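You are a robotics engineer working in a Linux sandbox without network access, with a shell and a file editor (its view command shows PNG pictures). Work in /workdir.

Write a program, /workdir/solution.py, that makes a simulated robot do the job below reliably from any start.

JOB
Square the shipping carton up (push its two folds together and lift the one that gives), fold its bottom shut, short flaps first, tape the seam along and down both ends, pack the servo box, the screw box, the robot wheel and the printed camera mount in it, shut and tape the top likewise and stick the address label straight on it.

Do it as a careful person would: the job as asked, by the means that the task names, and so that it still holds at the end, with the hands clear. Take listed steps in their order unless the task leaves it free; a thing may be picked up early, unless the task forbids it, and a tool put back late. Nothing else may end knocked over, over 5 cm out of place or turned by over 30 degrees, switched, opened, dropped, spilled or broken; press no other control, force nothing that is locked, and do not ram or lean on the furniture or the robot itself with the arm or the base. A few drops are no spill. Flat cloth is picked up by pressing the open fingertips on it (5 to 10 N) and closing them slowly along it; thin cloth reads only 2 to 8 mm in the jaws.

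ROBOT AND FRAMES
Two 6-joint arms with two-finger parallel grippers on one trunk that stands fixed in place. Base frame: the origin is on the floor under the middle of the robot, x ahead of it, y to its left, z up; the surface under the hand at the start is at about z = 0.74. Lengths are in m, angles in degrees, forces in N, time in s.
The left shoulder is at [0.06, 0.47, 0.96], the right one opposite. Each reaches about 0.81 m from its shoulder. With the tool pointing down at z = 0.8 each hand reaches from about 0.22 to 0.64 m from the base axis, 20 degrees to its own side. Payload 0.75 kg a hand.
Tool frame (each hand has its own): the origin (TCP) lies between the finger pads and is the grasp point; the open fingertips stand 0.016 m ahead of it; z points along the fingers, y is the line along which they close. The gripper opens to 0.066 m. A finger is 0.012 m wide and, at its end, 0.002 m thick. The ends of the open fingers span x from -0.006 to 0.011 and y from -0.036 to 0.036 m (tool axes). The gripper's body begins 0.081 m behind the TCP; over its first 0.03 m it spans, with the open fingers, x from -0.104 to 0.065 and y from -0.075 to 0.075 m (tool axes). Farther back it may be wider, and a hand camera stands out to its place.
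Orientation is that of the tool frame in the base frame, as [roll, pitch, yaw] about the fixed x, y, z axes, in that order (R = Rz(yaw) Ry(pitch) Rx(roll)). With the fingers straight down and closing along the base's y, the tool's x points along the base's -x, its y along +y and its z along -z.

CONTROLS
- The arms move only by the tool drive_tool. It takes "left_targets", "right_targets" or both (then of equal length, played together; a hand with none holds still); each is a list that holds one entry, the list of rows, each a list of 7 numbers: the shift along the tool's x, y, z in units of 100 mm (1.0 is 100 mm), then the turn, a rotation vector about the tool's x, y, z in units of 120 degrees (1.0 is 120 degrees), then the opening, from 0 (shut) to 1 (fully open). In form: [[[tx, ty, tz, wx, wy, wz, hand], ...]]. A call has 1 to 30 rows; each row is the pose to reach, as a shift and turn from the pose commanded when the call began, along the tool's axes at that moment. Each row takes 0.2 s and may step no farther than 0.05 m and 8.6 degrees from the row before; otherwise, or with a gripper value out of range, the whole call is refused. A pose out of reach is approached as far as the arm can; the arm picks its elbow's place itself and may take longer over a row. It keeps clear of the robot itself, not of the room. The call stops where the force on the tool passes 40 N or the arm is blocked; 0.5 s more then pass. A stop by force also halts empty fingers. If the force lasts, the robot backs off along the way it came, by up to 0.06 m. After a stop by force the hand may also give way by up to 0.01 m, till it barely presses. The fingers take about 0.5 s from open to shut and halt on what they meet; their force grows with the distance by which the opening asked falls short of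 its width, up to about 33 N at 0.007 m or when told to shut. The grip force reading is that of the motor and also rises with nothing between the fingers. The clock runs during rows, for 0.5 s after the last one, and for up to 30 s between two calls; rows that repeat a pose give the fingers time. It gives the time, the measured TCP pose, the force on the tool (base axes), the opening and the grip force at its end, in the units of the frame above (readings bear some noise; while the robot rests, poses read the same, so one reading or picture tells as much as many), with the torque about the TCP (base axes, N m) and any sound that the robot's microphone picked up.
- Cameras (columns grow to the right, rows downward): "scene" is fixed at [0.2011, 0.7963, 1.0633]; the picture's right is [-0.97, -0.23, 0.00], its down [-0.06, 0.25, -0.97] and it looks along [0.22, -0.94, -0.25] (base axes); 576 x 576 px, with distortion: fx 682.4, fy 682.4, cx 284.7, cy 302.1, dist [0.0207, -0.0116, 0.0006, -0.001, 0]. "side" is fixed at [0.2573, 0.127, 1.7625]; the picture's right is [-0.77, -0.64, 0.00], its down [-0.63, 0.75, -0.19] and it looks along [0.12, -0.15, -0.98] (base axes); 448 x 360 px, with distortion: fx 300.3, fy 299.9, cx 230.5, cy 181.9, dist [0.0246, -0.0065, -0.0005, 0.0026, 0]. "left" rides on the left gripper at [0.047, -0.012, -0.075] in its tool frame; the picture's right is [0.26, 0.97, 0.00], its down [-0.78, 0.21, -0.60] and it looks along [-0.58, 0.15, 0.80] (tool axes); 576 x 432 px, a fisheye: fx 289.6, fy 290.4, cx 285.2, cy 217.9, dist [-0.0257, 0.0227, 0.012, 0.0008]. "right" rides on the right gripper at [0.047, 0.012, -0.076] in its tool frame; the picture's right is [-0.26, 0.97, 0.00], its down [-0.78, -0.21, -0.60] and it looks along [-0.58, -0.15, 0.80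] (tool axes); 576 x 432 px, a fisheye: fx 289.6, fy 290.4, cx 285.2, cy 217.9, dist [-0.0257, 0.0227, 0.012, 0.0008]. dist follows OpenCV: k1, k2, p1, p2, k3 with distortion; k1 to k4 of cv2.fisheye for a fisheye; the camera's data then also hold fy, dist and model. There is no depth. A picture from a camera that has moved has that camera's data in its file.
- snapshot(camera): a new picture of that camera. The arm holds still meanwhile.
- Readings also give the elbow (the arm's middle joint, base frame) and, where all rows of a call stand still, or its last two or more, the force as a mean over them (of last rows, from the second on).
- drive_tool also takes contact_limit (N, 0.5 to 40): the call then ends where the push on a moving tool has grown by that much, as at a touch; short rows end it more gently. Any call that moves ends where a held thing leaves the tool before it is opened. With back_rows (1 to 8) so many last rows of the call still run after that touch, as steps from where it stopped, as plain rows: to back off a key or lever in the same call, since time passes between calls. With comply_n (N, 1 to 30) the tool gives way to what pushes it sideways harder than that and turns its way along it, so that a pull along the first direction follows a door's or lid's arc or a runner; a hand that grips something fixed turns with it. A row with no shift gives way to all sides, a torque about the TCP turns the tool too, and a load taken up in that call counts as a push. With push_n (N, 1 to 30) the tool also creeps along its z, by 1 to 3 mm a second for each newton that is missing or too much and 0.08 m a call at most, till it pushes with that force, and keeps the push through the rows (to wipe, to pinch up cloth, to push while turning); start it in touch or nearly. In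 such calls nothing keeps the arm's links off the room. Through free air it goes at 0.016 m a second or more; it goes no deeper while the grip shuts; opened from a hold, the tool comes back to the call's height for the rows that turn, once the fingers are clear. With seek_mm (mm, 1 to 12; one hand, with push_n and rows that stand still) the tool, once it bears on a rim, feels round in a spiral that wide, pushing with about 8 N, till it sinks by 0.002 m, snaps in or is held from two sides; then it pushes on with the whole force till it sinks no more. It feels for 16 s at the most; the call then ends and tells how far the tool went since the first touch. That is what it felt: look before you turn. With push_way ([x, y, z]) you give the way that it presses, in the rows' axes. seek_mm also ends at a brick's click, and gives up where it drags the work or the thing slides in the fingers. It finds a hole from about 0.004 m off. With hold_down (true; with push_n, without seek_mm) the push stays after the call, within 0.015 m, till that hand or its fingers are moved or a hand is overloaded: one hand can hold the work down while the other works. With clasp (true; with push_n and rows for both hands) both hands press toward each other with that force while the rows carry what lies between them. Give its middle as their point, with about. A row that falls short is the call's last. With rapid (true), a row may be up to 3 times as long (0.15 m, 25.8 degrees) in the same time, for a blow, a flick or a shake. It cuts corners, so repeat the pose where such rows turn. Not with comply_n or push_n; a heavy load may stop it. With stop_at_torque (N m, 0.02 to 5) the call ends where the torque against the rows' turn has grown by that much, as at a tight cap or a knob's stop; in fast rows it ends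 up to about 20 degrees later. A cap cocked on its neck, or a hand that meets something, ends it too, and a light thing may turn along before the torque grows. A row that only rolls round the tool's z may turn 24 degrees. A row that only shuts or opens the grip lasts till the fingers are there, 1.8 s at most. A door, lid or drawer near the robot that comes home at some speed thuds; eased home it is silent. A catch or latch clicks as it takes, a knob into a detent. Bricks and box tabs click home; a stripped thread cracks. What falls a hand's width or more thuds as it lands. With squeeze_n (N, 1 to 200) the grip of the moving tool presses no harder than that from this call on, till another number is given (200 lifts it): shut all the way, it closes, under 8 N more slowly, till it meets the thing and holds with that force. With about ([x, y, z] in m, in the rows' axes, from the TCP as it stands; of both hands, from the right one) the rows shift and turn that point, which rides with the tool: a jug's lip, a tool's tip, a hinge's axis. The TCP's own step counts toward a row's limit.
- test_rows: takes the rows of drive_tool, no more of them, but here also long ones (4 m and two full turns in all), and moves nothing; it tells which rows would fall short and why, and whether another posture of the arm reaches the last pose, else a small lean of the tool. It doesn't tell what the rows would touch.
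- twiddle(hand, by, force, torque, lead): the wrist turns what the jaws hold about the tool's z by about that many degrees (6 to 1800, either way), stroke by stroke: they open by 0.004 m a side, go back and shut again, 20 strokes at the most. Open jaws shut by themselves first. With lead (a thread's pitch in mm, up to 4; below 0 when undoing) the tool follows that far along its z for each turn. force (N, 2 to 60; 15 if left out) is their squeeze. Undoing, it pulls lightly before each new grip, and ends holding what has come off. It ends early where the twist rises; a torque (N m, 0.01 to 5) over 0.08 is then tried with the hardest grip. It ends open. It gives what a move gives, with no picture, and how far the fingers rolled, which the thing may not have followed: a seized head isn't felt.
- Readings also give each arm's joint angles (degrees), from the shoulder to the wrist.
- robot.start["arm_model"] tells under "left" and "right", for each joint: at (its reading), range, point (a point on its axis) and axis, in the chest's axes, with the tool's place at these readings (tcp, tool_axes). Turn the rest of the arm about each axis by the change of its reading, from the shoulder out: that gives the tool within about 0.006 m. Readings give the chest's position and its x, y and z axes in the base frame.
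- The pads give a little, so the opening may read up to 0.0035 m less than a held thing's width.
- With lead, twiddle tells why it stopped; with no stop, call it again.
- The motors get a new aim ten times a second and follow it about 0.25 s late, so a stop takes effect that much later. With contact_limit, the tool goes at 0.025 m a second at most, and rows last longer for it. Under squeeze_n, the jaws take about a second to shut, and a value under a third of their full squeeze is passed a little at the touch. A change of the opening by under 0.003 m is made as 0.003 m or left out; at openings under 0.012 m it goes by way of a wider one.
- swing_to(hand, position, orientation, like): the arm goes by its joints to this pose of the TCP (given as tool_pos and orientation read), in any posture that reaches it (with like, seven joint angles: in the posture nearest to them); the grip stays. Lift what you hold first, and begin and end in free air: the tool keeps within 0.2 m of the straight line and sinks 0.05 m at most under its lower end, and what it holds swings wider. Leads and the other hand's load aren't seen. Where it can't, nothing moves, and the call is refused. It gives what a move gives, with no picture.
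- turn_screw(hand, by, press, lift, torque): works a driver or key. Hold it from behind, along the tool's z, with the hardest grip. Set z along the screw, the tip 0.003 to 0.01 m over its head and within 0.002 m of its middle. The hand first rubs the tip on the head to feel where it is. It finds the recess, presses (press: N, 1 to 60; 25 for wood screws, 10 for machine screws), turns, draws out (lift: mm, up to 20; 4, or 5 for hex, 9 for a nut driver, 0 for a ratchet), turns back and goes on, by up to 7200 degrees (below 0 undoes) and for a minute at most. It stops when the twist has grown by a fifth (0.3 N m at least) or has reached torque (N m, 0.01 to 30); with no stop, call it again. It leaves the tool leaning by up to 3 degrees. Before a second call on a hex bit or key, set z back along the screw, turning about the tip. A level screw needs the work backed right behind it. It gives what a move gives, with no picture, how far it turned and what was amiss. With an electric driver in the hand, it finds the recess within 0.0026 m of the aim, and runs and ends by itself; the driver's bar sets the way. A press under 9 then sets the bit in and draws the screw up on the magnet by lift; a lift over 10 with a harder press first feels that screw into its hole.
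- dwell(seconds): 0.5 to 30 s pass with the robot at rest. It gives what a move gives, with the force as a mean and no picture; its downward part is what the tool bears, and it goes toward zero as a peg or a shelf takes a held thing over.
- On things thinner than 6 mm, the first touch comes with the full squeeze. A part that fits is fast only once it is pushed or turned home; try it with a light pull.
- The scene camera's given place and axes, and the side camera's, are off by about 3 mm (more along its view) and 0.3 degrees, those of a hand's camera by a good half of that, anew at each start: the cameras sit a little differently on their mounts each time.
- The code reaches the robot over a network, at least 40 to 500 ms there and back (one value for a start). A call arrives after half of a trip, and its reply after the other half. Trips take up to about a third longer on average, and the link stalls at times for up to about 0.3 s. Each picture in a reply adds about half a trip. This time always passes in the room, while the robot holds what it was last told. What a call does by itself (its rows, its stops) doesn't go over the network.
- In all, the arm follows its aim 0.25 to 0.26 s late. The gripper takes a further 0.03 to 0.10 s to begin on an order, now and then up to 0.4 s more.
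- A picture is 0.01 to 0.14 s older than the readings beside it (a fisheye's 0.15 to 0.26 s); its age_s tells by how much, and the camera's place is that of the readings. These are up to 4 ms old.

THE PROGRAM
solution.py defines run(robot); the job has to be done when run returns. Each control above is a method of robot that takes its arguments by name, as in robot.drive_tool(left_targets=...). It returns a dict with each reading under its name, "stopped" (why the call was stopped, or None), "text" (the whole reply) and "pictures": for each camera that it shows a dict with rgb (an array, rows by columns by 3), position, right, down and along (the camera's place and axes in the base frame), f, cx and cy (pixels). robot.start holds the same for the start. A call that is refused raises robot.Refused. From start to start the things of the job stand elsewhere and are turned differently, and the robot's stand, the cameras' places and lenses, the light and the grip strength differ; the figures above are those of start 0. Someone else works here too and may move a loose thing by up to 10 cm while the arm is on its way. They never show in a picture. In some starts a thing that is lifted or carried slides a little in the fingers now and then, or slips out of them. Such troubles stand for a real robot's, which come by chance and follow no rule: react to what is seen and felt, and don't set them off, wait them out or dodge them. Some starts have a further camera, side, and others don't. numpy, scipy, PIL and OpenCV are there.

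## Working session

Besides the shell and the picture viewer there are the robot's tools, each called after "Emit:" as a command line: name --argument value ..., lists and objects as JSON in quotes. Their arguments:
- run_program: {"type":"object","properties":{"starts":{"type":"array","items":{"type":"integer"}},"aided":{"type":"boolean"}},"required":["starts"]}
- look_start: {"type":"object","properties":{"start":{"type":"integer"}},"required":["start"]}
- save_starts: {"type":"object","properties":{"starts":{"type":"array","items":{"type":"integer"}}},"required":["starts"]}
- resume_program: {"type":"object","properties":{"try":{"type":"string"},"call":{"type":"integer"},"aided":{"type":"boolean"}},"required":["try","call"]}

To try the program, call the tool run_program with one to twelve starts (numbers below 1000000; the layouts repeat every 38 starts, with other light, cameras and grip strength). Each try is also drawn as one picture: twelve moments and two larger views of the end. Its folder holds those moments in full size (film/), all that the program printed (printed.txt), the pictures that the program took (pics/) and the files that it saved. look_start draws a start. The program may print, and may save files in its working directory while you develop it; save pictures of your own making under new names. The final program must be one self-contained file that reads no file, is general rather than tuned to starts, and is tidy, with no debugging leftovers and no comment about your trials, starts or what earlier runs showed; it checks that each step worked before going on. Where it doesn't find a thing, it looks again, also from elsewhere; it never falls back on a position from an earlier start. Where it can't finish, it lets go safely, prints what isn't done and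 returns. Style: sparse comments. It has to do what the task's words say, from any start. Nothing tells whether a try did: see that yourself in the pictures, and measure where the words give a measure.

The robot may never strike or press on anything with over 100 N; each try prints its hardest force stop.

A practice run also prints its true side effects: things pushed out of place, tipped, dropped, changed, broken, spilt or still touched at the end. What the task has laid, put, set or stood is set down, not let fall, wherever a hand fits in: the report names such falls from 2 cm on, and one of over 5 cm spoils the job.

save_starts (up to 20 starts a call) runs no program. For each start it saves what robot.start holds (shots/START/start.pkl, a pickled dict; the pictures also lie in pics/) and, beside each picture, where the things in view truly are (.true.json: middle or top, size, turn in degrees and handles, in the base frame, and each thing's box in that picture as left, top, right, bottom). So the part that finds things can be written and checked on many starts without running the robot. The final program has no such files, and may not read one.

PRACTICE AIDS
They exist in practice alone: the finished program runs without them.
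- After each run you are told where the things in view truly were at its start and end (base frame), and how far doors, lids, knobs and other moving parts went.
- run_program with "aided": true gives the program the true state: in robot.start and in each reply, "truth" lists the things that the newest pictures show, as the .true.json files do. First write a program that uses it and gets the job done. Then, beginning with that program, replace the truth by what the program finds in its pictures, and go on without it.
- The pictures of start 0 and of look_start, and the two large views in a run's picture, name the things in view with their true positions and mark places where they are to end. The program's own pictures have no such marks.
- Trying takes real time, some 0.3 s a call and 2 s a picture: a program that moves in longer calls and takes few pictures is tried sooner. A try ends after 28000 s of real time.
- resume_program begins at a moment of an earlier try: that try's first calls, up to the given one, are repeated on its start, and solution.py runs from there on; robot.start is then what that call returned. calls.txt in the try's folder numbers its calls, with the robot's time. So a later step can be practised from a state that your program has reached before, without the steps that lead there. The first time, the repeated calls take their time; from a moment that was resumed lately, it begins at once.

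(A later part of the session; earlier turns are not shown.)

```bash
cd /workdir && cat src/bot.py src/plan.py
```

```text
# -------------------------------------------------------------------- arms

YIELD = vec(0.65, 0.121, 0.095, 0.35, 0.3, 1.0)
DRAG, DRAG_PER_TORQUE = vec(0.13, 0.17, 0.46, 0.17, 0.2, 0.25), vec(0, 0.07, 0, 0.3, 0, 0)
FAULTS = np.r_[1.2, 0.3, 0.3, 3.0, 2.0, 3.0, [0.002] * 3, [0.003] * 3, [0.005] * 3]
OPEN, TIP = 0.066, 0.016
FREE = np.zeros(3)


def between(a, b, t):
    return (a[0] + (b[0] - a[0]) * t, a[1] @ spun(rotvec(a[1].T @ b[1]) * t), *(u + (v - u) * t for u, v in zip(a[2:], b[2:])))


class Arm:
    """One arm in true coordinates: it allows for its joints' offsets, sag and friction."""

    def __init__(self, side, reply):
        self.side, self.name = side, 'left' if side == LEFT else 'right'
        self.faults, self.way = 0 * FAULTS, np.zeros(6)
        self.white = self.fingers = None
        self.nose, self.weight = FREE, 0
        self.read(reply)
        self.opening = self.gap
        self.rest()

    def read(self, reply):
        R = Rot.from_euler('xyz', reply[self.name + '_orientation'], degrees=True).as_matrix()
        self.reading = vec(*reply[self.name + '_tool_pos']), R
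        rough = np.delete(vec(*reply[self.name + '_joint angles']), 2)
        fine = follow(self.side, rough, *self.reading)
        self.angles = fine if fine is not None and np.abs(fine - rough).max() < 0.3 else rough
        self.gap, self.force = reply[self.name + '_finger_gap'], vec(*reply[self.name + '_ft_force'])

    def rest(self):
        self.sent, self.goal, self.aim = self.reading, self.pose, self.q
        self.trim, self.push = np.zeros(6), FREE

    def recalibrate(self, faults):
        self.aim, self.faults = self.aim + (faults - self.faults)[:6], faults
        self.goal = self.posed(self.aim)

    def posed(self, q):
        p, R = forward(self.side, q)
        return p + self.faults[12:], R

    def solve(self, q, p, R):
        return follow(self.side, q, p - self.faults[12:], R)

    @property
    def q(self):
        return self.angles + self.faults[:6]

    @property
    def pose(self):
        return self.posed(self.q)

    @property
    def short(self):
        return self.goal[0] - self.pose[0]

    def command(self, p, R, push):
        """What to send so that the tool comes to a pose and pushes there with a force."""
        q = self.solve(self.aim, p, R)
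        if q is None or margin(q) < -2:
            raise Failed('the %s hand cannot reach %s' % (self.name, np.round(p, 2)))
        self.way = np.clip(self.way + (q - self.aim) / 0.15, -1, 1)
        self.trim = self.trim * math.exp(-norm(q - self.aim) / 150)
        self.aim, self.goal, self.push = q, (p, R), push
        load = torques(self.side, q, [(push, self.nose), (self.weight * Z, self.nose / 2)])
        q = q - self.faults[:6] + YIELD * load + self.way * (DRAG + DRAG_PER_TORQUE * np.abs(load)) + self.trim
        q[2] = max(q[2], 13)
        return forward(self.side, q)

    def correct(self, gain=1.0, most=6.0):
        error = self.aim - self.q
        error[np.abs(error) < 0.1] = 0
        self.way = np.where(error * self.way < 0, np.sign(error), self.way)
        self.trim = np.clip(self.trim + gain * error, -most, most)

    def ease(self, poses):
        return posture(self.side, [(pose[0] - self.faults[12:], pose[1]) for pose in poses])[1]


class Robot:
    def __init__(self, robot):
        self.api = robot
        self.left, self.right = self.arms = Arm(LEFT, robot.start), Arm(RIGHT, robot.start)
        self.heard, self.stopped = '', None

    def take(self, reply):
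        for arm in self.arms:
            arm.read(reply)
        self.heard += ' '.join(line for line in reply['text'].split('\n') if line.startswith('heard')) + ' '
        return reply

    def move(self, ways, step=0.04, spin=7.0, insist=0, **options):
        """Takes each arm through its waypoints (place, axes, opening, push); None keeps a value. False if stopped."""
        now = {arm: (*arm.goal, arm.opening, arm.push) for arm in ways}
        rows = []
        for k in range(max(map(len, ways.values()))):
            then = {}
            for arm, way in ways.items():
                point = (tuple(way[min(k, len(way) - 1)]) + (None,) * 4)[:4]
                then[arm] = tuple(old if new is None else new for old, new in zip(now[arm], point))
            n = math.ceil(max(max(norm(then[arm][0] - now[arm][0]) / step, angle_between(then[arm][1], now[arm][1]) / spin,
                                  norm(then[arm][3] - now[arm][3]) / 4, 0.5) for arm in ways) - 1e-6)
            rows += [{arm: between(now[arm], then[arm], (i + 1) / n) for arm in ways} for i in range(n)]
            now = then
        self.heard = ''
        for _ in range(insist + 1):
            kept = {arm: dict(vars(arm)) for arm in ways}
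            try:
                orders = [{arm: (*arm.command(p, R, push), gap) for arm, (p, R, gap, push) in row.items()} for row in rows]
            except Failed:
                for arm in ways:
                    vars(arm).update(kept[arm])
                raise
            rows = rows[self.play(orders, **options):]
            if not rows:
                return True
        return False

    def play(self, orders, **options):
        """Sends the orders in steps that the controls accept; gives how many of them were carried out."""
        last = {arm: (*arm.sent, arm.opening) for arm in self.arms}
        steps = []
        for k, order in enumerate(orders):
            order = {**last, **order}
            n = math.ceil(max(max(norm(order[arm][0] - last[arm][0]) / 0.0495, angle_between(order[arm][1], last[arm][1]) / 8.5, 1)
                              for arm in last))
            steps += [(k, {arm: between(last[arm], order[arm], (i + 1) / n) for arm in last}) for i in range(n)]
            last = order
        size = math.ceil(len(steps) / math.ceil(len(steps) / 30))
        for i in range(0, len(steps), size):
            part, targets = steps[i:i + size], {}
            for arm in last:
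                p0, R0 = arm.sent
                targets[arm.name + '_targets'] = [[
                    [*map(float, R0.T @ (p - p0) * 10), *map(float, np.degrees(rotvec(R0.T @ R)) / 120), float(np.clip(gap / OPEN, 0, 1))]
                    for p, R, gap in (row[arm] for _, row in part)]]
            reply = self.take(self.api.drive_tool(**targets, **options))
            self.stopped = reply['stopped']
            row = re.search(r'stopped in row (\d+)', reply['text'])
            k, reached = part[min(int(row[1]), len(part)) - 1 if row else -1]
            for arm in last:
                *arm.sent, arm.opening = reached[arm]
                if self.stopped:
                    arm.rest()
                elif arm.name + ' hand out of reach' in reply['text']:
                    arm.sent = arm.reading
            if self.stopped:
                return k
        return len(orders)

    def settle(self, *arms, within=0.002, tries=2):
        for _ in range(tries):
            off = [arm for arm in arms if norm(arm.short) > within]
            if off:
                for arm in off:
                    arm.correct()
                self.move({arm: [()] for arm in off})

    def grip(self, arm, opening, **options):
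        return self.move({arm: [(None, None, opening)] * 2}, **options)

    def wait(self, seconds):
        self.take(self.api.dwell(seconds=seconds))

    def swing(self, arm, q):
        arm.aim, arm.trim = q, np.zeros(6)
        p, R = arm.command(*arm.posed(q), FREE)
        reply = self.take(self.api.swing_to(hand=arm.name, position=p.tolist(), like=np.insert(q, 2, 0).tolist(),
                                            orientation=Rot.from_matrix(R).as_euler('xyz', degrees=True).tolist()))
        arm.sent = p, R
        if reply['stopped']:
            arm.rest()

    def travel(self, paths, height, opening=None):
        """Brings each arm, by way of a safe height, to the start of its path in the posture that suits the path."""
        ways = {}
        for arm, path in paths.items():
            q, least = posture(arm.side, [(pose[0] - arm.faults[12:], pose[1]) for pose in path])
            if q is None or least < -5:
                raise Failed('the %s hand cannot reach %s' % (arm.name, np.round(path[0][0], 2)))
            p, R = path[0][:2]
            first, last = (highest(arm, *pose, height) for pose in (arm.goal, (p, R)))
            q0, q1, start, end, way = arm.solve(arm.aim, *first), arm.solve(q, *last), first[0], last[0], [first]
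            n = math.ceil(max(norm(end - start) / 0.04, np.abs(q1 - q0).max() / 7, 1))
            way += [(start + (end - start) * t, forward(arm.side, q0 + (q1 - q0) * t)[1], opening) for t in np.linspace(0, 1, n + 1)[1:]]
            if not joins(arm, way, q1):
                way = [first] + [(*arm.posed(q0 + (q1 - q0) * t), opening) for t in np.linspace(0, 1, n + 1)[1:]]
                if not joins(arm, way, q1) or min(w[0][2] for w in way) < min(start[2], end[2]) - 0.02:
                    self.move({arm: way[:1]})
                    self.swing(arm, q1)
                    way = []
            ways[arm] = way + [(p, R, opening)]
        longest = max(map(len, ways.values()))
        return self.move({arm: way[:-1] + way[-2:-1] * (longest - len(way)) + way[-1:] for arm, way in ways.items()}, step=0.045, spin=8)

    def look(self, arm):
        shot = Shot(self.api.snapshot(camera=arm.name)['pictures'][arm.name], arm.white, arm)
        shot.fingers = arm.fingers if arm.gap > 0.06 else None
        return shot


def highest(arm, p, R, height):
    """The pose over p, up to a height and leaning as little as may be, that the arm still reaches."""
    axis = np.cross(p - shoulder(arm.side), Z)
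    poses = ((vec(p[0], p[1], z), turn(axis, lean) @ R) for z in np.arange(height, p[2], -0.02) for lean in (0, 8, 16, 24, 32))
    return next((pose for pose in poses if arm.ease([pose]) > 4), (p, R))


def joins(arm, way, end):
    q = arm.aim
    for pose in way:
        q = arm.solve(q, *pose[:2])
        if q is None or margin(q) < 2 or abs(q[4]) < 8:
            return False
    return np.abs(q - end).max() < 20


# ----------------------------------------------------------------- planning

def grasps(name):
    """Turn against the item, dip and width of each grip on two opposite sides."""
    colour, size = ITEMS[name]
    turns = range(0, 360, 30) if colour == 'orange' else (90, 270) if colour == 'yellow' else (0, 180, 90, 270)
    return [(k, dip, size[0] if k % 180 else size[1]) for k in turns for dip in (90, 78, 66, 54, 42, 102, 114)
            if size[0] < 0.06 or k % 180 == 0]


def holding(place, grasp, floor=TABLE):
    return vec(place[0], place[1], floor + 0.021), pointing(place[2] + grasp[0], grasp[1])


def hover(pose, by=0.1):
    return pose[0] + by * unit(Z - pose[1][:, 2]), pose[1]


def moved(pose, by):
    return (pose[0] + by, *pose[1:])


def edge_on(tip, azimuth, dip, across=None):
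    """Shut fingers with the flat of their tip ahead, the camera towards the robot."""
    return by_tip(tip, frame(slant(heading(azimuth), dip), x=heading(wrap(azimuth + 90, 180) + 180 if across is None else across)))


def by_pad(spot, azimuth, dip, gap):
    """Open fingers, one over the other, with the end of the lower one's pad at a spot."""
    p, R = edge_on(spot, azimuth, dip)
    return p + R[:, 1] * np.sign(R[2, 1]) * gap / 2, R, gap


def near_fold(place, skew, dip=55, raised=0.0):
    """The left hand at the fold that stays down; raised turns that fold up about the front wall's other end."""
    tip = vec(place[0], place[1], TABLE + 0.001) + heading(place[2]) * (LONG / 2 - 0.003 - LONG * cos(raised)) + Z * LONG * sin(raised)
    return edge_on(tip, place[2] + skew, 55 + (dip - 55) * raised / 50)


def far_fold(place, square):
    """The right hand with the edge of its tip in the fold that rises."""
    tip = vec(place[0], place[1], TABLE + 0.0077) + heading(place[2]) * (LONG / 2 + 0.003 + WIDE * cos(square))
    return edge_on(tip + Z * (WIDE - 0.017) * sin(square), place[2] + 180, 70)


def stand_path(start, end, depth, along, dip):
    """The left hand on the upper flap while the tube turns from its front wall onto the end that is depth from its middle."""
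    path = []
    for t in np.linspace(0, 1, 10):
        x, y, yaw = start[:3] + (end - start[:3]) * t
        u, tip = heading(yaw), 90 * t
        centre = vec(x, y, TABLE + 0.0785 * cos(tip) + depth * sin(tip))
        path.append((centre + turn(u, 90 - tip) @ (along * u + 0.0769 * heading(yaw + 90) + 0.115 * Z),
                     turn(u, min(90 - tip, 72)) @ pointing(yaw, dip)))
    return path


def standing_up(arm, start, end, depth):
    return max((stand_path(start, end, depth, *grip) for grip in ((-0.04, 50), (-0.055, 50), (-0.055, 42), (-0.055, 57), (-0.06, 35))),
               key=lambda path: min(arm.ease(path), 14))


def pressing(side, places, spot, dip):
    """Shut fingers that press on one spot of the flat carton at each of its places."""
    tips = [vec(place[0], place[1], TABLE + 0.009) + turn(Z, place[2]) @ spot for place in places]
    azimuth = bearing(tips[0] + tips[-1] - 2 * shoulder(side))
    return [edge_on(tip, azimuth, dip, azimuth - 90 * side) for tip in tips]


SLOTS = {'servo box': (-0.038, 0.033), 'screw box': (-0.034, -0.036), 'robot wheel': (0.036, -0.036), 'camera mount': (0.026, 0.038)}
ROUND_ABOUT = 'robot wheel', 'camera mount'
```

```bash
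cd /workdir && cat src/job1.py src/job2.py src/job3.py
```

```text
# ------------------------------------------------------------------ the job

SURVEY = (((0.34, 0.10, 1.03, -25, 95), (0.32, -0.47, 1.05, 0, 95)), ((0.33, 0.24, 1.05, -10, 102), (0.36, -0.22, 1.06, 0, 104)),
          ((0.42, 0.14, 1.0, -90, 62), (0.42, -0.33, 1.0, 90, 66)), ((0.30, 0.12, 1.02, -10, 66), (0.30, -0.25, 1.02, 5, 68)))
FARTHER = (((0.33, 0.02, 1.02, -50, 80), (0.33, -0.58, 1.03, -20, 85)), ((0.42, 0.3, 1.03, -20, 85), (0.38, -0.1, 1.02, 40, 80)))
HIGH = 1.05


def posed(x, y, z, azimuth, dip):
    return vec(x, y, z), pointing(azimuth, dip)


class Bench:
    """Knows where the things lie, and moves the items and the flat carton about."""

    def __init__(self, robot):
        self.bot = Robot(robot)
        self.left, self.right = self.arms = self.bot.arms
        self.items, self.gun, self.label = {}, None, None
        self.height, self.body = 0.9, []

    def views(self, stations):
        shots = {arm: [] for arm in self.arms}
        for station in stations:
            self.bot.travel({arm: [posed(*where)] for arm, where in zip(self.arms, station)}, 0, OPEN)
            for arm in self.arms:
                shots[arm].append(self.bot.look(arm))
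        return shots

    def survey(self):
        for arm in self.arms:
            self.bot.swing(arm, arm.q)
        shots = {arm: [] for arm in self.arms}
        for stations in (SURVEY, FARTHER, SURVEY):
            for arm, more in self.views(stations).items():
                shots[arm] += more
                arm.white = np.median([shot.white for shot in shots[arm]], 0)
                dark = np.max([shot.light for shot in shots[arm]], 0) < -0.6
                arm.fingers = cv2.dilate(dark.astype(np.float32), np.ones((5, 5)))
                for shot in shots[arm]:
                    shot.balance(arm.white)
                    shot.fingers = arm.fingers
            faults = calibrate(self.arms, shots)
            if faults is None:
                continue
            for arm, found in zip(self.arms, faults):
                arm.recalibrate(found)
            every = shots[self.left] + shots[self.right]
            self.flat, self.label, self.gun = find_flat(every), find_label(every), find_gun(every)
            self.items = {name: find_item(every, name) for name in ITEMS}
            if not any(place is None for place in (self.flat, self.label, self.gun, *self.items.values())):
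                self.front, self.end = find_rims(every)
                return self.choose_site()
        raise Failed('the carton, the items, the label and the tape gun were not all found')

    def fixtures(self):
        return [solid(0, 0, 0, (0.36, 1.4, 0.1)), solid(*self.label, (0.122, 0.122, 0.078), 0.026), solid(*self.label, (*LABEL, 0.078)),
                solid(*self.gun, (0.13, 0.03, 0.048), -0.09, -0.018), solid(*self.gun, (0.07, 0.104, 0.058), 0.036, 0.01),
                solid(*self.gun, (0.104, 0.07, 0.058), 0.036, 0.01), solid(*self.gun, (0.07, 0.06, 0.058), 0.12, -0.033)]

    def loose(self, but=None):
        return [solid(*place, ITEMS[name][1]) for name, place in self.items.items() if name != but]

    def watch(self, target, arms=None, wide=1.0):
        """Pictures of a spot from both sides."""
        paths = {}
        for arm in arms or self.arms:
            azimuth = bearing(target - shoulder(arm.side))
            options = [(target - wide * far * slant(heading(azimuth + k), dip), pointing(azimuth + k, dip + 10))
                       for dip in (62, 52, 42, 72, 32) for k in (0, -20, 20) for far in (0.24, 0.3)]
            paths[arm] = [next((pose for pose in options if arm.ease([pose]) > 12 and pose[0][2] > target[2] + 0.15),
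                               max(options, key=lambda pose: arm.ease([pose])))]
        self.bot.travel(paths, self.height, OPEN)
        return [self.bot.look(arm) for arm in paths]

    def rest(self, *arms):
        self.bot.travel({arm: [posed(0.3, 0.36 * arm.side, HIGH, -25 * arm.side, 85)] for arm in arms}, HIGH, OPEN)

    def choose_site(self):
        """Where the carton is to stand: in reach of both hands, with room to be turned."""
        def cost(p):
            return abs(p[1] + 0.14) + abs(p[0] - 0.35) + 5 * max(0, 0.15 - clearance(p[None], self.fixtures()))
        spots = grid((self.front + 0.09, 0.45), (-0.25, -0.09), 0.005).reshape(-1, 3)
        self.site = np.r_[min(spots, key=cost)[:2], -82]
        self.dock = vec(self.front + 0.05, self.site[1] + 0.18)

    def opening(self, place, slack=1.0):
        """How the left hand leans if the carton can be opened and stood up from this place, else None."""
        solids = self.fixtures()
        spread = flat_print(place)
        if spread[:, 0].max() > max(0.59, flat_print(self.flat)[:, 0].max()) or place[0] < self.front + 0.075 * slack:
            return None
        fars = [far_fold(place, square) for square in (0, 45, 90)]
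        back = 0.015 * heading(place[2])
        if clearance(spread, solids) < 0.01 * slack - 0.004 or clearance(hand_points(fars + [moved(fars[0], back)], 0), solids) < 0.012 * slack:
            return None
        if self.right.ease(fars) < 16 * slack:
            return None
        if any(clearance(footprint(*(place + (self.site - place) * t), 0.22, 0.252 - 0.07 * t), solids) < 0.012 * slack for t in (0.3, 0.6)):
            return None
        for skew in sorted((0, -12, -24), key=lambda skew: -min(self.left.ease([near_fold(place, skew)]), 19)):
            low = near_fold(place, skew)
            if self.left.ease([low]) > 14 * slack and clearance(hand_points([low, moved(low, -back)], 0), solids) > 0.015 * slack:
                for dip in (55, 45, 35):
                    if self.left.ease([near_fold(place, skew, dip, raised) for raised in (0, 25, 52)]) > 10 * slack:
                        return (skew, dip) if self.left.ease(standing_up(self.left, place, self.site, ON_FLAPS)) > 7 * slack else None
        return None

    def choose_flat(self):
        """The place nearest to where the flat carton lies from which it can be opened."""
        if self.opening(self.flat, 0.8):
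            return self.flat
        places = [vec(x, y, yaw) for x in np.arange(0.3, 0.47, 0.015) for y in np.arange(-0.24, 0.03, 0.015) for yaw in range(-115, -59, 5)]
        places.sort(key=lambda place: norm((place - self.flat) * (1, 1, 0.003)))
        for slack in (1.3, 1.0, 0.6):
            for place in places:
                if self.opening(place, slack):
                    return place
        raise Failed('there is no room to open the carton')

    def obstacles(self, but=None):
        return self.fixtures() + self.loose(but) + self.body

    def grade(self, arm, poses, opening, solids):
        """One where the arm is at ease in these poses and the hand well clear, below zero where they are impossible."""
        ease = arm.ease(poses) / 12
        return min(ease, clearance(hand_points(poses, opening), solids) / 0.012 - 0.2, 1) if ease > 0 else -1

    def plan_shift(self, arm, name, targets, floor=TABLE, solids=None):
        """The grade, grip and target with which an item is moved best."""
        best, around_it = (-1, None, None), self.obstacles(name)
        for grasp in grasps(name):
            pose, lean = holding(self.items[name], grasp), abs(grasp[1] - 90) / 200
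            first = self.grade(arm, [hover(pose), pose], min(grasp[2] + 0.02, OPEN), around_it)
            for k, target in enumerate(targets):
                if first - lean - k / 500 <= max(best[0], 0):
                    break
                pose = holding(target, grasp, floor)
                second = self.grade(arm, [hover(pose), pose], grasp[2] + 0.012, around_it if solids is None else solids)
                best = max(best, (min(first, second) - lean - k / 500, grasp, target), key=lambda plan: plan[0])
        return best

    def search(self, name):
        for wide in (1.0, 1.3):
            place = find_item(self.watch(vec(*self.items[name][:2], TABLE), wide=wide), name, around(self.items[name], 0.2 * wide))
            if place is not None:
                break
        else:
            place = find_item(sum(self.views(SURVEY + FARTHER).values(), []), name, ((0.2, 0.7), (-0.6, 0.45)))
        if place is None:
            raise Failed('the %s is not to be found' % name)
        self.items[name] = place
        self.rest(*self.arms)

    def pick(self, arm, name, grasp):
        """Looks again from close by and lifts the item; False if it is not where it was or does not come along."""
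        opening = min(grasp[2] + 0.02, OPEN)
        pose = holding(self.items[name], grasp)
        self.bot.travel({arm: [hover(pose), pose]}, self.height, OPEN)
        place = find_item([self.bot.look(arm)], name, around(self.items[name]))
        if place is None:
            self.search(name)
            return False
        change = place - self.items[name]
        change[2] = 0 if name == 'robot wheel' else wrap(change[2], 180)
        self.items[name] = self.items[name] + change
        if norm(change * (1, 1, 0.001)) > 0.02:
            return False
        pose = holding(self.items[name], grasp)
        self.bot.move({arm: [(*hover(pose, 0.04), opening)]})
        self.bot.settle(arm)
        self.bot.move({arm: [pose]}, step=0.02)
        self.bot.settle(arm, within=0.003, tries=1)
        self.bot.grip(arm, 0, squeeze_n=10)
        if abs(arm.gap - grasp[2]) < 0.006 and self.bot.move({arm: [moved(pose, 0.04 * Z)]}, step=0.02) and arm.gap > grasp[2] - 0.008:
            return True
        self.release(arm, pose, OPEN)
        return False

    def release(self, arm, pose, opening, rise=0.08):
        self.bot.move({arm: [(*pose, None)]}, step=0.02)
        self.bot.grip(arm, opening, squeeze_n=200)
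        self.bot.move({arm: [moved(pose, 0.03 * Z), moved(pose, rise * Z)]}, step=0.03)

    def shift(self, arm, name, grasp, target):
        """Moves an item to another place on the table; False if it has to be tried again."""
        if not self.pick(arm, name, grasp):
            return False
        pose = holding(target, grasp)
        way = [arm.goal[0] + (pose[0] - arm.goal[0]) * t for t in np.linspace(0, 1, 12)]
        clear = clearance(np.array(way) * (1, 1, 0) + (TABLE + 0.04) * Z, self.fixtures()[1:] + [s for s in self.body if s[2][2] > 0.01]) > 0.1
        if not self.bot.travel({arm: [moved(pose, 0.02 * Z), pose]}, 0.82 if clear else self.height) or arm.gap < grasp[2] - 0.008:
            self.items[name] = np.r_[arm.goal[0][:2], 0]
            self.release(arm, arm.goal, OPEN)
            self.search(name)
            return False
        self.bot.settle(arm)
        self.release(arm, pose, min(grasp[2] + 0.016, OPEN))
        self.items[name] = target
        return True

    def make_room(self, goal):
        """Moves the items that lie where the carton or the hands have to go."""
        lean = self.opening(goal, 0.6)
        low = near_fold(goal, *lean)
        ring = [self.site[:2] + r * heading(k)[:2] for r in (0.08, 0.15) for k in range(0, 360, 12)]
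        busy = np.concatenate(
            [flat_print(self.flat + (goal - self.flat) * t) for t in (np.linspace(0.2, 1, 5) if goal is not self.flat else ())]
            + [footprint(*(goal + (self.site - goal) * t), 0.24, 0.26) for t in (0.3, 0.6)]
            + [hand_points([low, moved(low, -0.03 * heading(goal[2]))], 0) - 0.015 * Z, np.c_[ring, np.full(len(ring), TABLE)]])
        spare = np.concatenate([busy, flat_print(self.flat), footprint(*self.dock, 0, 0.1, 0.1)])
        for _ in range(14):
            names = [name for name in ITEMS if clearance(busy, [solid(*self.items[name], ITEMS[name][1])]) < 0.015]
            if not names:
                return
            plans = [(*self.plan_shift(arm, name, self.parking(arm, name, spare)), arm, name) for arm in self.arms for name in names]
            grade, grasp, target, arm, name = max(plans, key=lambda plan: min(plan[0], 0.3) + plan[0] / 100 + plan[3].side / 20 * (plan[0] > 0))
            if grade <= 0:
                break
            self.shift(arm, name, grasp, target)
            if arm is self.right:
                self.rest(arm)
        raise Failed('the items could not be moved out of the way')

    def parking(self, arm, name, spare):
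        """Free places for an item, the roomiest and nearest first, each with several turns."""
        others, spots = self.fixtures() + self.loose(name), []
        for p in grid((self.front + 0.04, 0.6), (-0.2, self.end - 0.04), 0.02).reshape(-1, 3):
            room = min(clearance(p[None], others) - 0.035, np.linalg.norm(spare - p, axis=1).min() - 0.04)
            far = norm((p - shoulder(arm.side))[:2])
            if room > 0.012 and 0.22 < far < 0.62:
                spots.append((0.2 * norm(p[:2] - self.items[name][:2]) + max(0, far - 0.52) - min(room, 0.04), *p[:2]))
        return [vec(x, y, yaw) for _, x, y in sorted(spots)[:5] for yaw in range(0, 360, 30)]

    def see_flat(self, guess):
        centre = vec(guess[0], guess[1], TABLE) + WIDE / 2 * heading(guess[2])
        for wide in (1.1, 1.3):
            shots = self.watch(centre, wide=wide)
            fit = best_fit(shots, lying, (guess, spot_flat(shots)), PLACE)
            if fit.share > 0.6:
                self.flat = fit.x
                return
        raise Failed('the flat carton is not to be seen')

    def drag(self, goal):
        """Presses on the flat carton and slides it: with both hands, or with the right alone to bring it within reach."""
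        def places(lead):
            return [self.flat + (goal - self.flat) * (t, t, t ** lead) for t in np.linspace(0, 1, 7)]

        def presses(arm, way, spots):
            paths = (pressing(arm.side, way, vec(*spot, 0), dip) for dip in (75, 65, 55, 48) for spot in spots)
            return next((path for path in paths if self.grade(arm, path[::3], 0, self.fixtures() + self.loose()) > 0.8), None)

        way = max(map(places, (1, 2, 0.5)), key=lambda way: min(min(clearance(flat_print(p), self.fixtures()), 0.02) for p in way[2:]))
        left = presses(self.left, way, ((-0.07, 0), (-0.07, -0.04), (-0.08, -0.08), (-0.08, -0.105)))
        if left:
            paths = {self.left: left, self.right: presses(self.right, way, ((0.21, 0), (0.18, 0), (0.16, -0.04), (0.16, 0.04)))}
        else:
            way = [np.r_[self.flat[:2] + (goal - self.flat)[:2] * t - WIDE / 2 * (heading(self.flat[2]) - heading(goal[2]))[:2] * t, self.flat[2]]
                   for t in np.linspace(0, 1, 7)]
            paths = {self.right: presses(self.right, way, ((WIDE / 2, 0), (WIDE / 2 + 0.03, 0)))}
            self.rest(self.left)
        if None in paths.values():
            raise Failed('the flat carton is out of reach')
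        self.bot.travel({arm: [moved(path[0], 0.02 * Z)] + path for arm, path in paths.items()}, self.height, 0)
        self.bot.move({arm: [path[0], (None, None, None, -6 * Z)] + [(*pose, None, 2.5 * unit(pose[0] - before[0]) - 6 * Z)
                                                                    for before, pose in zip(path, path[1:])]
                       for arm, path in paths.items()}, step=0.012, insist=2)
        self.bot.move({arm: [(*arm.pose, None, FREE), moved(arm.pose, 0.05 * Z)] for arm in paths}, step=0.025, insist=1)
        self.see_flat(way[-1])

    def lay_out(self):
        """Makes room and brings the flat carton to where both hands can open it."""
        for _ in range(6):
            self.body = [solid(*self.flat, (0.366, 0.252, 0.01), WIDE / 2)]
            before, goal = self.flat, self.choose_flat()
            self.make_room(goal)
            self.see_flat(before)
            if norm((self.flat - before) * (1, 1, 0.003)) < 0.02:
                if goal is not before:
                    self.drag(goal)
                if norm((self.flat - goal) * (1, 1, 0.003)) < 0.02 and self.opening(self.flat, 0.6):
                    return
        raise Failed('the flat carton could not be brought within reach')


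class Job(Bench):
    def see_tube(self, guess, squares, far=0):
        """Place and squareness of the carton on its front wall."""
        for wide in (1.2, 1.45):
            shots = self.watch(vec(guess[0], guess[1], TABLE + 0.06), wide=wide)
            fit = best_fit(shots, lambda *x: lying(*x, far), [np.r_[guess[:3], square] for square in squares], np.r_[PLACE, 15])
            if fit.share > 0.55:
                return fit.x
        raise Failed('the carton is not to be seen')

    def bend(self, place, squeeze, higher):
        """Pushes the two folds together, lifts the right one and bends the walls past square, so that they stay."""
        def push(square, force):
            self.bot.move({left: [(*low, None, 0.5 * force * u)], right: [(*moved(far_fold(place, square), lift), None, -force * u)]},
                          step=0.012, insist=2)

        left, right, u = self.left, self.right, heading(place[2])
        lean = self.opening(place[:3], 0.3) or (0, 45)
        out = unit(flat(vec(*place[:2], 0) - shoulder(LEFT)))
        brace, first = u - 0.6 * out * (out @ u), place[3] * (place[3] > 10)
        low, rising = near_fold(place, *lean), [near_fold(place, *lean, raised) for raised in (5, 10, 18, 26, 34, 42, 50)]
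        starts = {left: moved(low, -0.013 * u), right: moved(far_fold(place, first), 0.013 * u)}
        self.bot.travel({left: [moved(starts[left], 0.015 * Z), low] + rising,
                         right: [moved(starts[right], 0.01 * Z), far_fold(place, 45), far_fold(place, 86)]}, self.height, 0)
        self.bot.settle(left, right)
        self.bot.move({left: [moved(starts[left], -0.005 * Z)], right: [moved(starts[right], -0.0117 * Z * (not first))]}, step=0.007)
        level = np.clip([arm.pose[0][2] - starts[arm][0][2] for arm in self.arms], -0.012, (0.005, -0.003))
        low, lift = moved(low, (level[0] - 0.001) * Z), (level[1] + 0.0077 + higher) * Z * (not first)
        self.bot.move({right: [moved(starts[right], lift - 0.004 * u)]})
        self.bot.settle(right, within=0.0006, tries=3)
        for force in (0, 4, 8):
            push(first, force)
        if not first:
            for square, force in [(0, 12), (3.5, 12)] + [(7.5, force) for force in np.arange(12, squeeze + 1, 3.5)]:
                push(square, force)
        for square in (10, 14, 19, 25, 32, 40, 50, 62, 74, 86):
            if square > first:
                push(square, np.interp(square, (10, 35, 86), (12 if first else squeeze, 10, 8)))
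            span = norm(right.pose[0] + TIP * right.pose[1][:, 2] - left.pose[0] - TIP * left.pose[1][:, 2])
            if square == 32 and not first and span > 0.359:
                for square in (20, 10, 0):
                    push(square, 6)
                break
        else:
            self.bot.move({left: [(*moved(pose, 0.003 * u), None, 8 * brace) for pose in rising]}, step=0.012, insist=2)
            self.bot.wait(6)
            self.bot.move({left: [(*pose, None, 2 * brace) for pose in rising[::-1] + [moved(low, 0.004 * Z)]]}, step=0.015, insist=2)
        self.bot.move({arm: [(None, None, None, FREE), moved(arm.goal, way + 0.02 * Z), moved(arm.goal, way + 0.08 * Z)]
                       for arm, way in ((left, -0.03 * u), (right, 0.05 * u * (square > 40) + 0.005 * u))}, step=0.015, insist=2)

    def square_up(self):
        self.tube = np.r_[self.flat, 0]
        for squeeze, higher in ((22.5, 0), (22.5, 0.001), (26, 0), (26, -0.001), (26, 0.002)):
            if self.tube[3] < 10:
                self.flat, self.height = self.tube[:3], 0.9
                self.lay_out()
                self.tube = np.r_[self.flat, 0]
            self.height = 0.96
            self.bend(self.tube, squeeze, higher)
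            self.tube = self.see_tube(self.tube, (85, 2, 40))
            if self.tube[3] > 76:
                return
        raise Failed('the carton does not stay square')

    def see_box(self, *guesses):
        """Place, squareness and flaps of the standing carton."""
        for wide in (1.15, 1.4):
            shots = self.watch(vec(*guesses[0][:2], TABLE + self.depth + 0.04), wide=wide)
            fit = best_fit(shots, lambda *x: standing(self.depth, *x), guesses, np.r_[PLACE, 5, [20] * 4])
            if fit.share > 0.55:
                self.box = fit.x
                return
        raise Failed('the carton is not to be seen')

    def stand(self, depth):
        """Takes the lying carton by its upper flap and stands it with that end up."""
        arm, u = self.left, heading(self.tube[2])
        path = standing_up(arm, self.tube + np.r_[(WIDE * cos(self.tube[3]) * u)[:2], 0, 0], self.site, depth)
        before = moved(path[0], -0.042 * heading(self.tube[2] + 90))
        self.rest(self.right)
        self.bot.travel({arm: [moved(before, 0.03 * Z), before] + path}, 1.0, 0.045)
        self.bot.move({arm: [before]})
        self.bot.settle(arm)
        self.bot.move({arm: [path[0]]}, step=0.02)
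        self.bot.grip(arm, 0, squeeze_n=200)
        self.bot.move({arm: [moved(pose, 0.002 * Z) for pose in path[1:]] + path[-1:]}, step=0.02, insist=1)
        self.bot.settle(arm, within=0.005, tries=1)
        self.bot.grip(arm, 0.045)
        self.bot.move({arm: [hover(path[-1], 0.06)]}, step=0.03)
        self.depth, self.height = depth, TABLE + depth + 0.18
        self.see_box(np.r_[self.site, 90, 0, 0, 0, 0])
```

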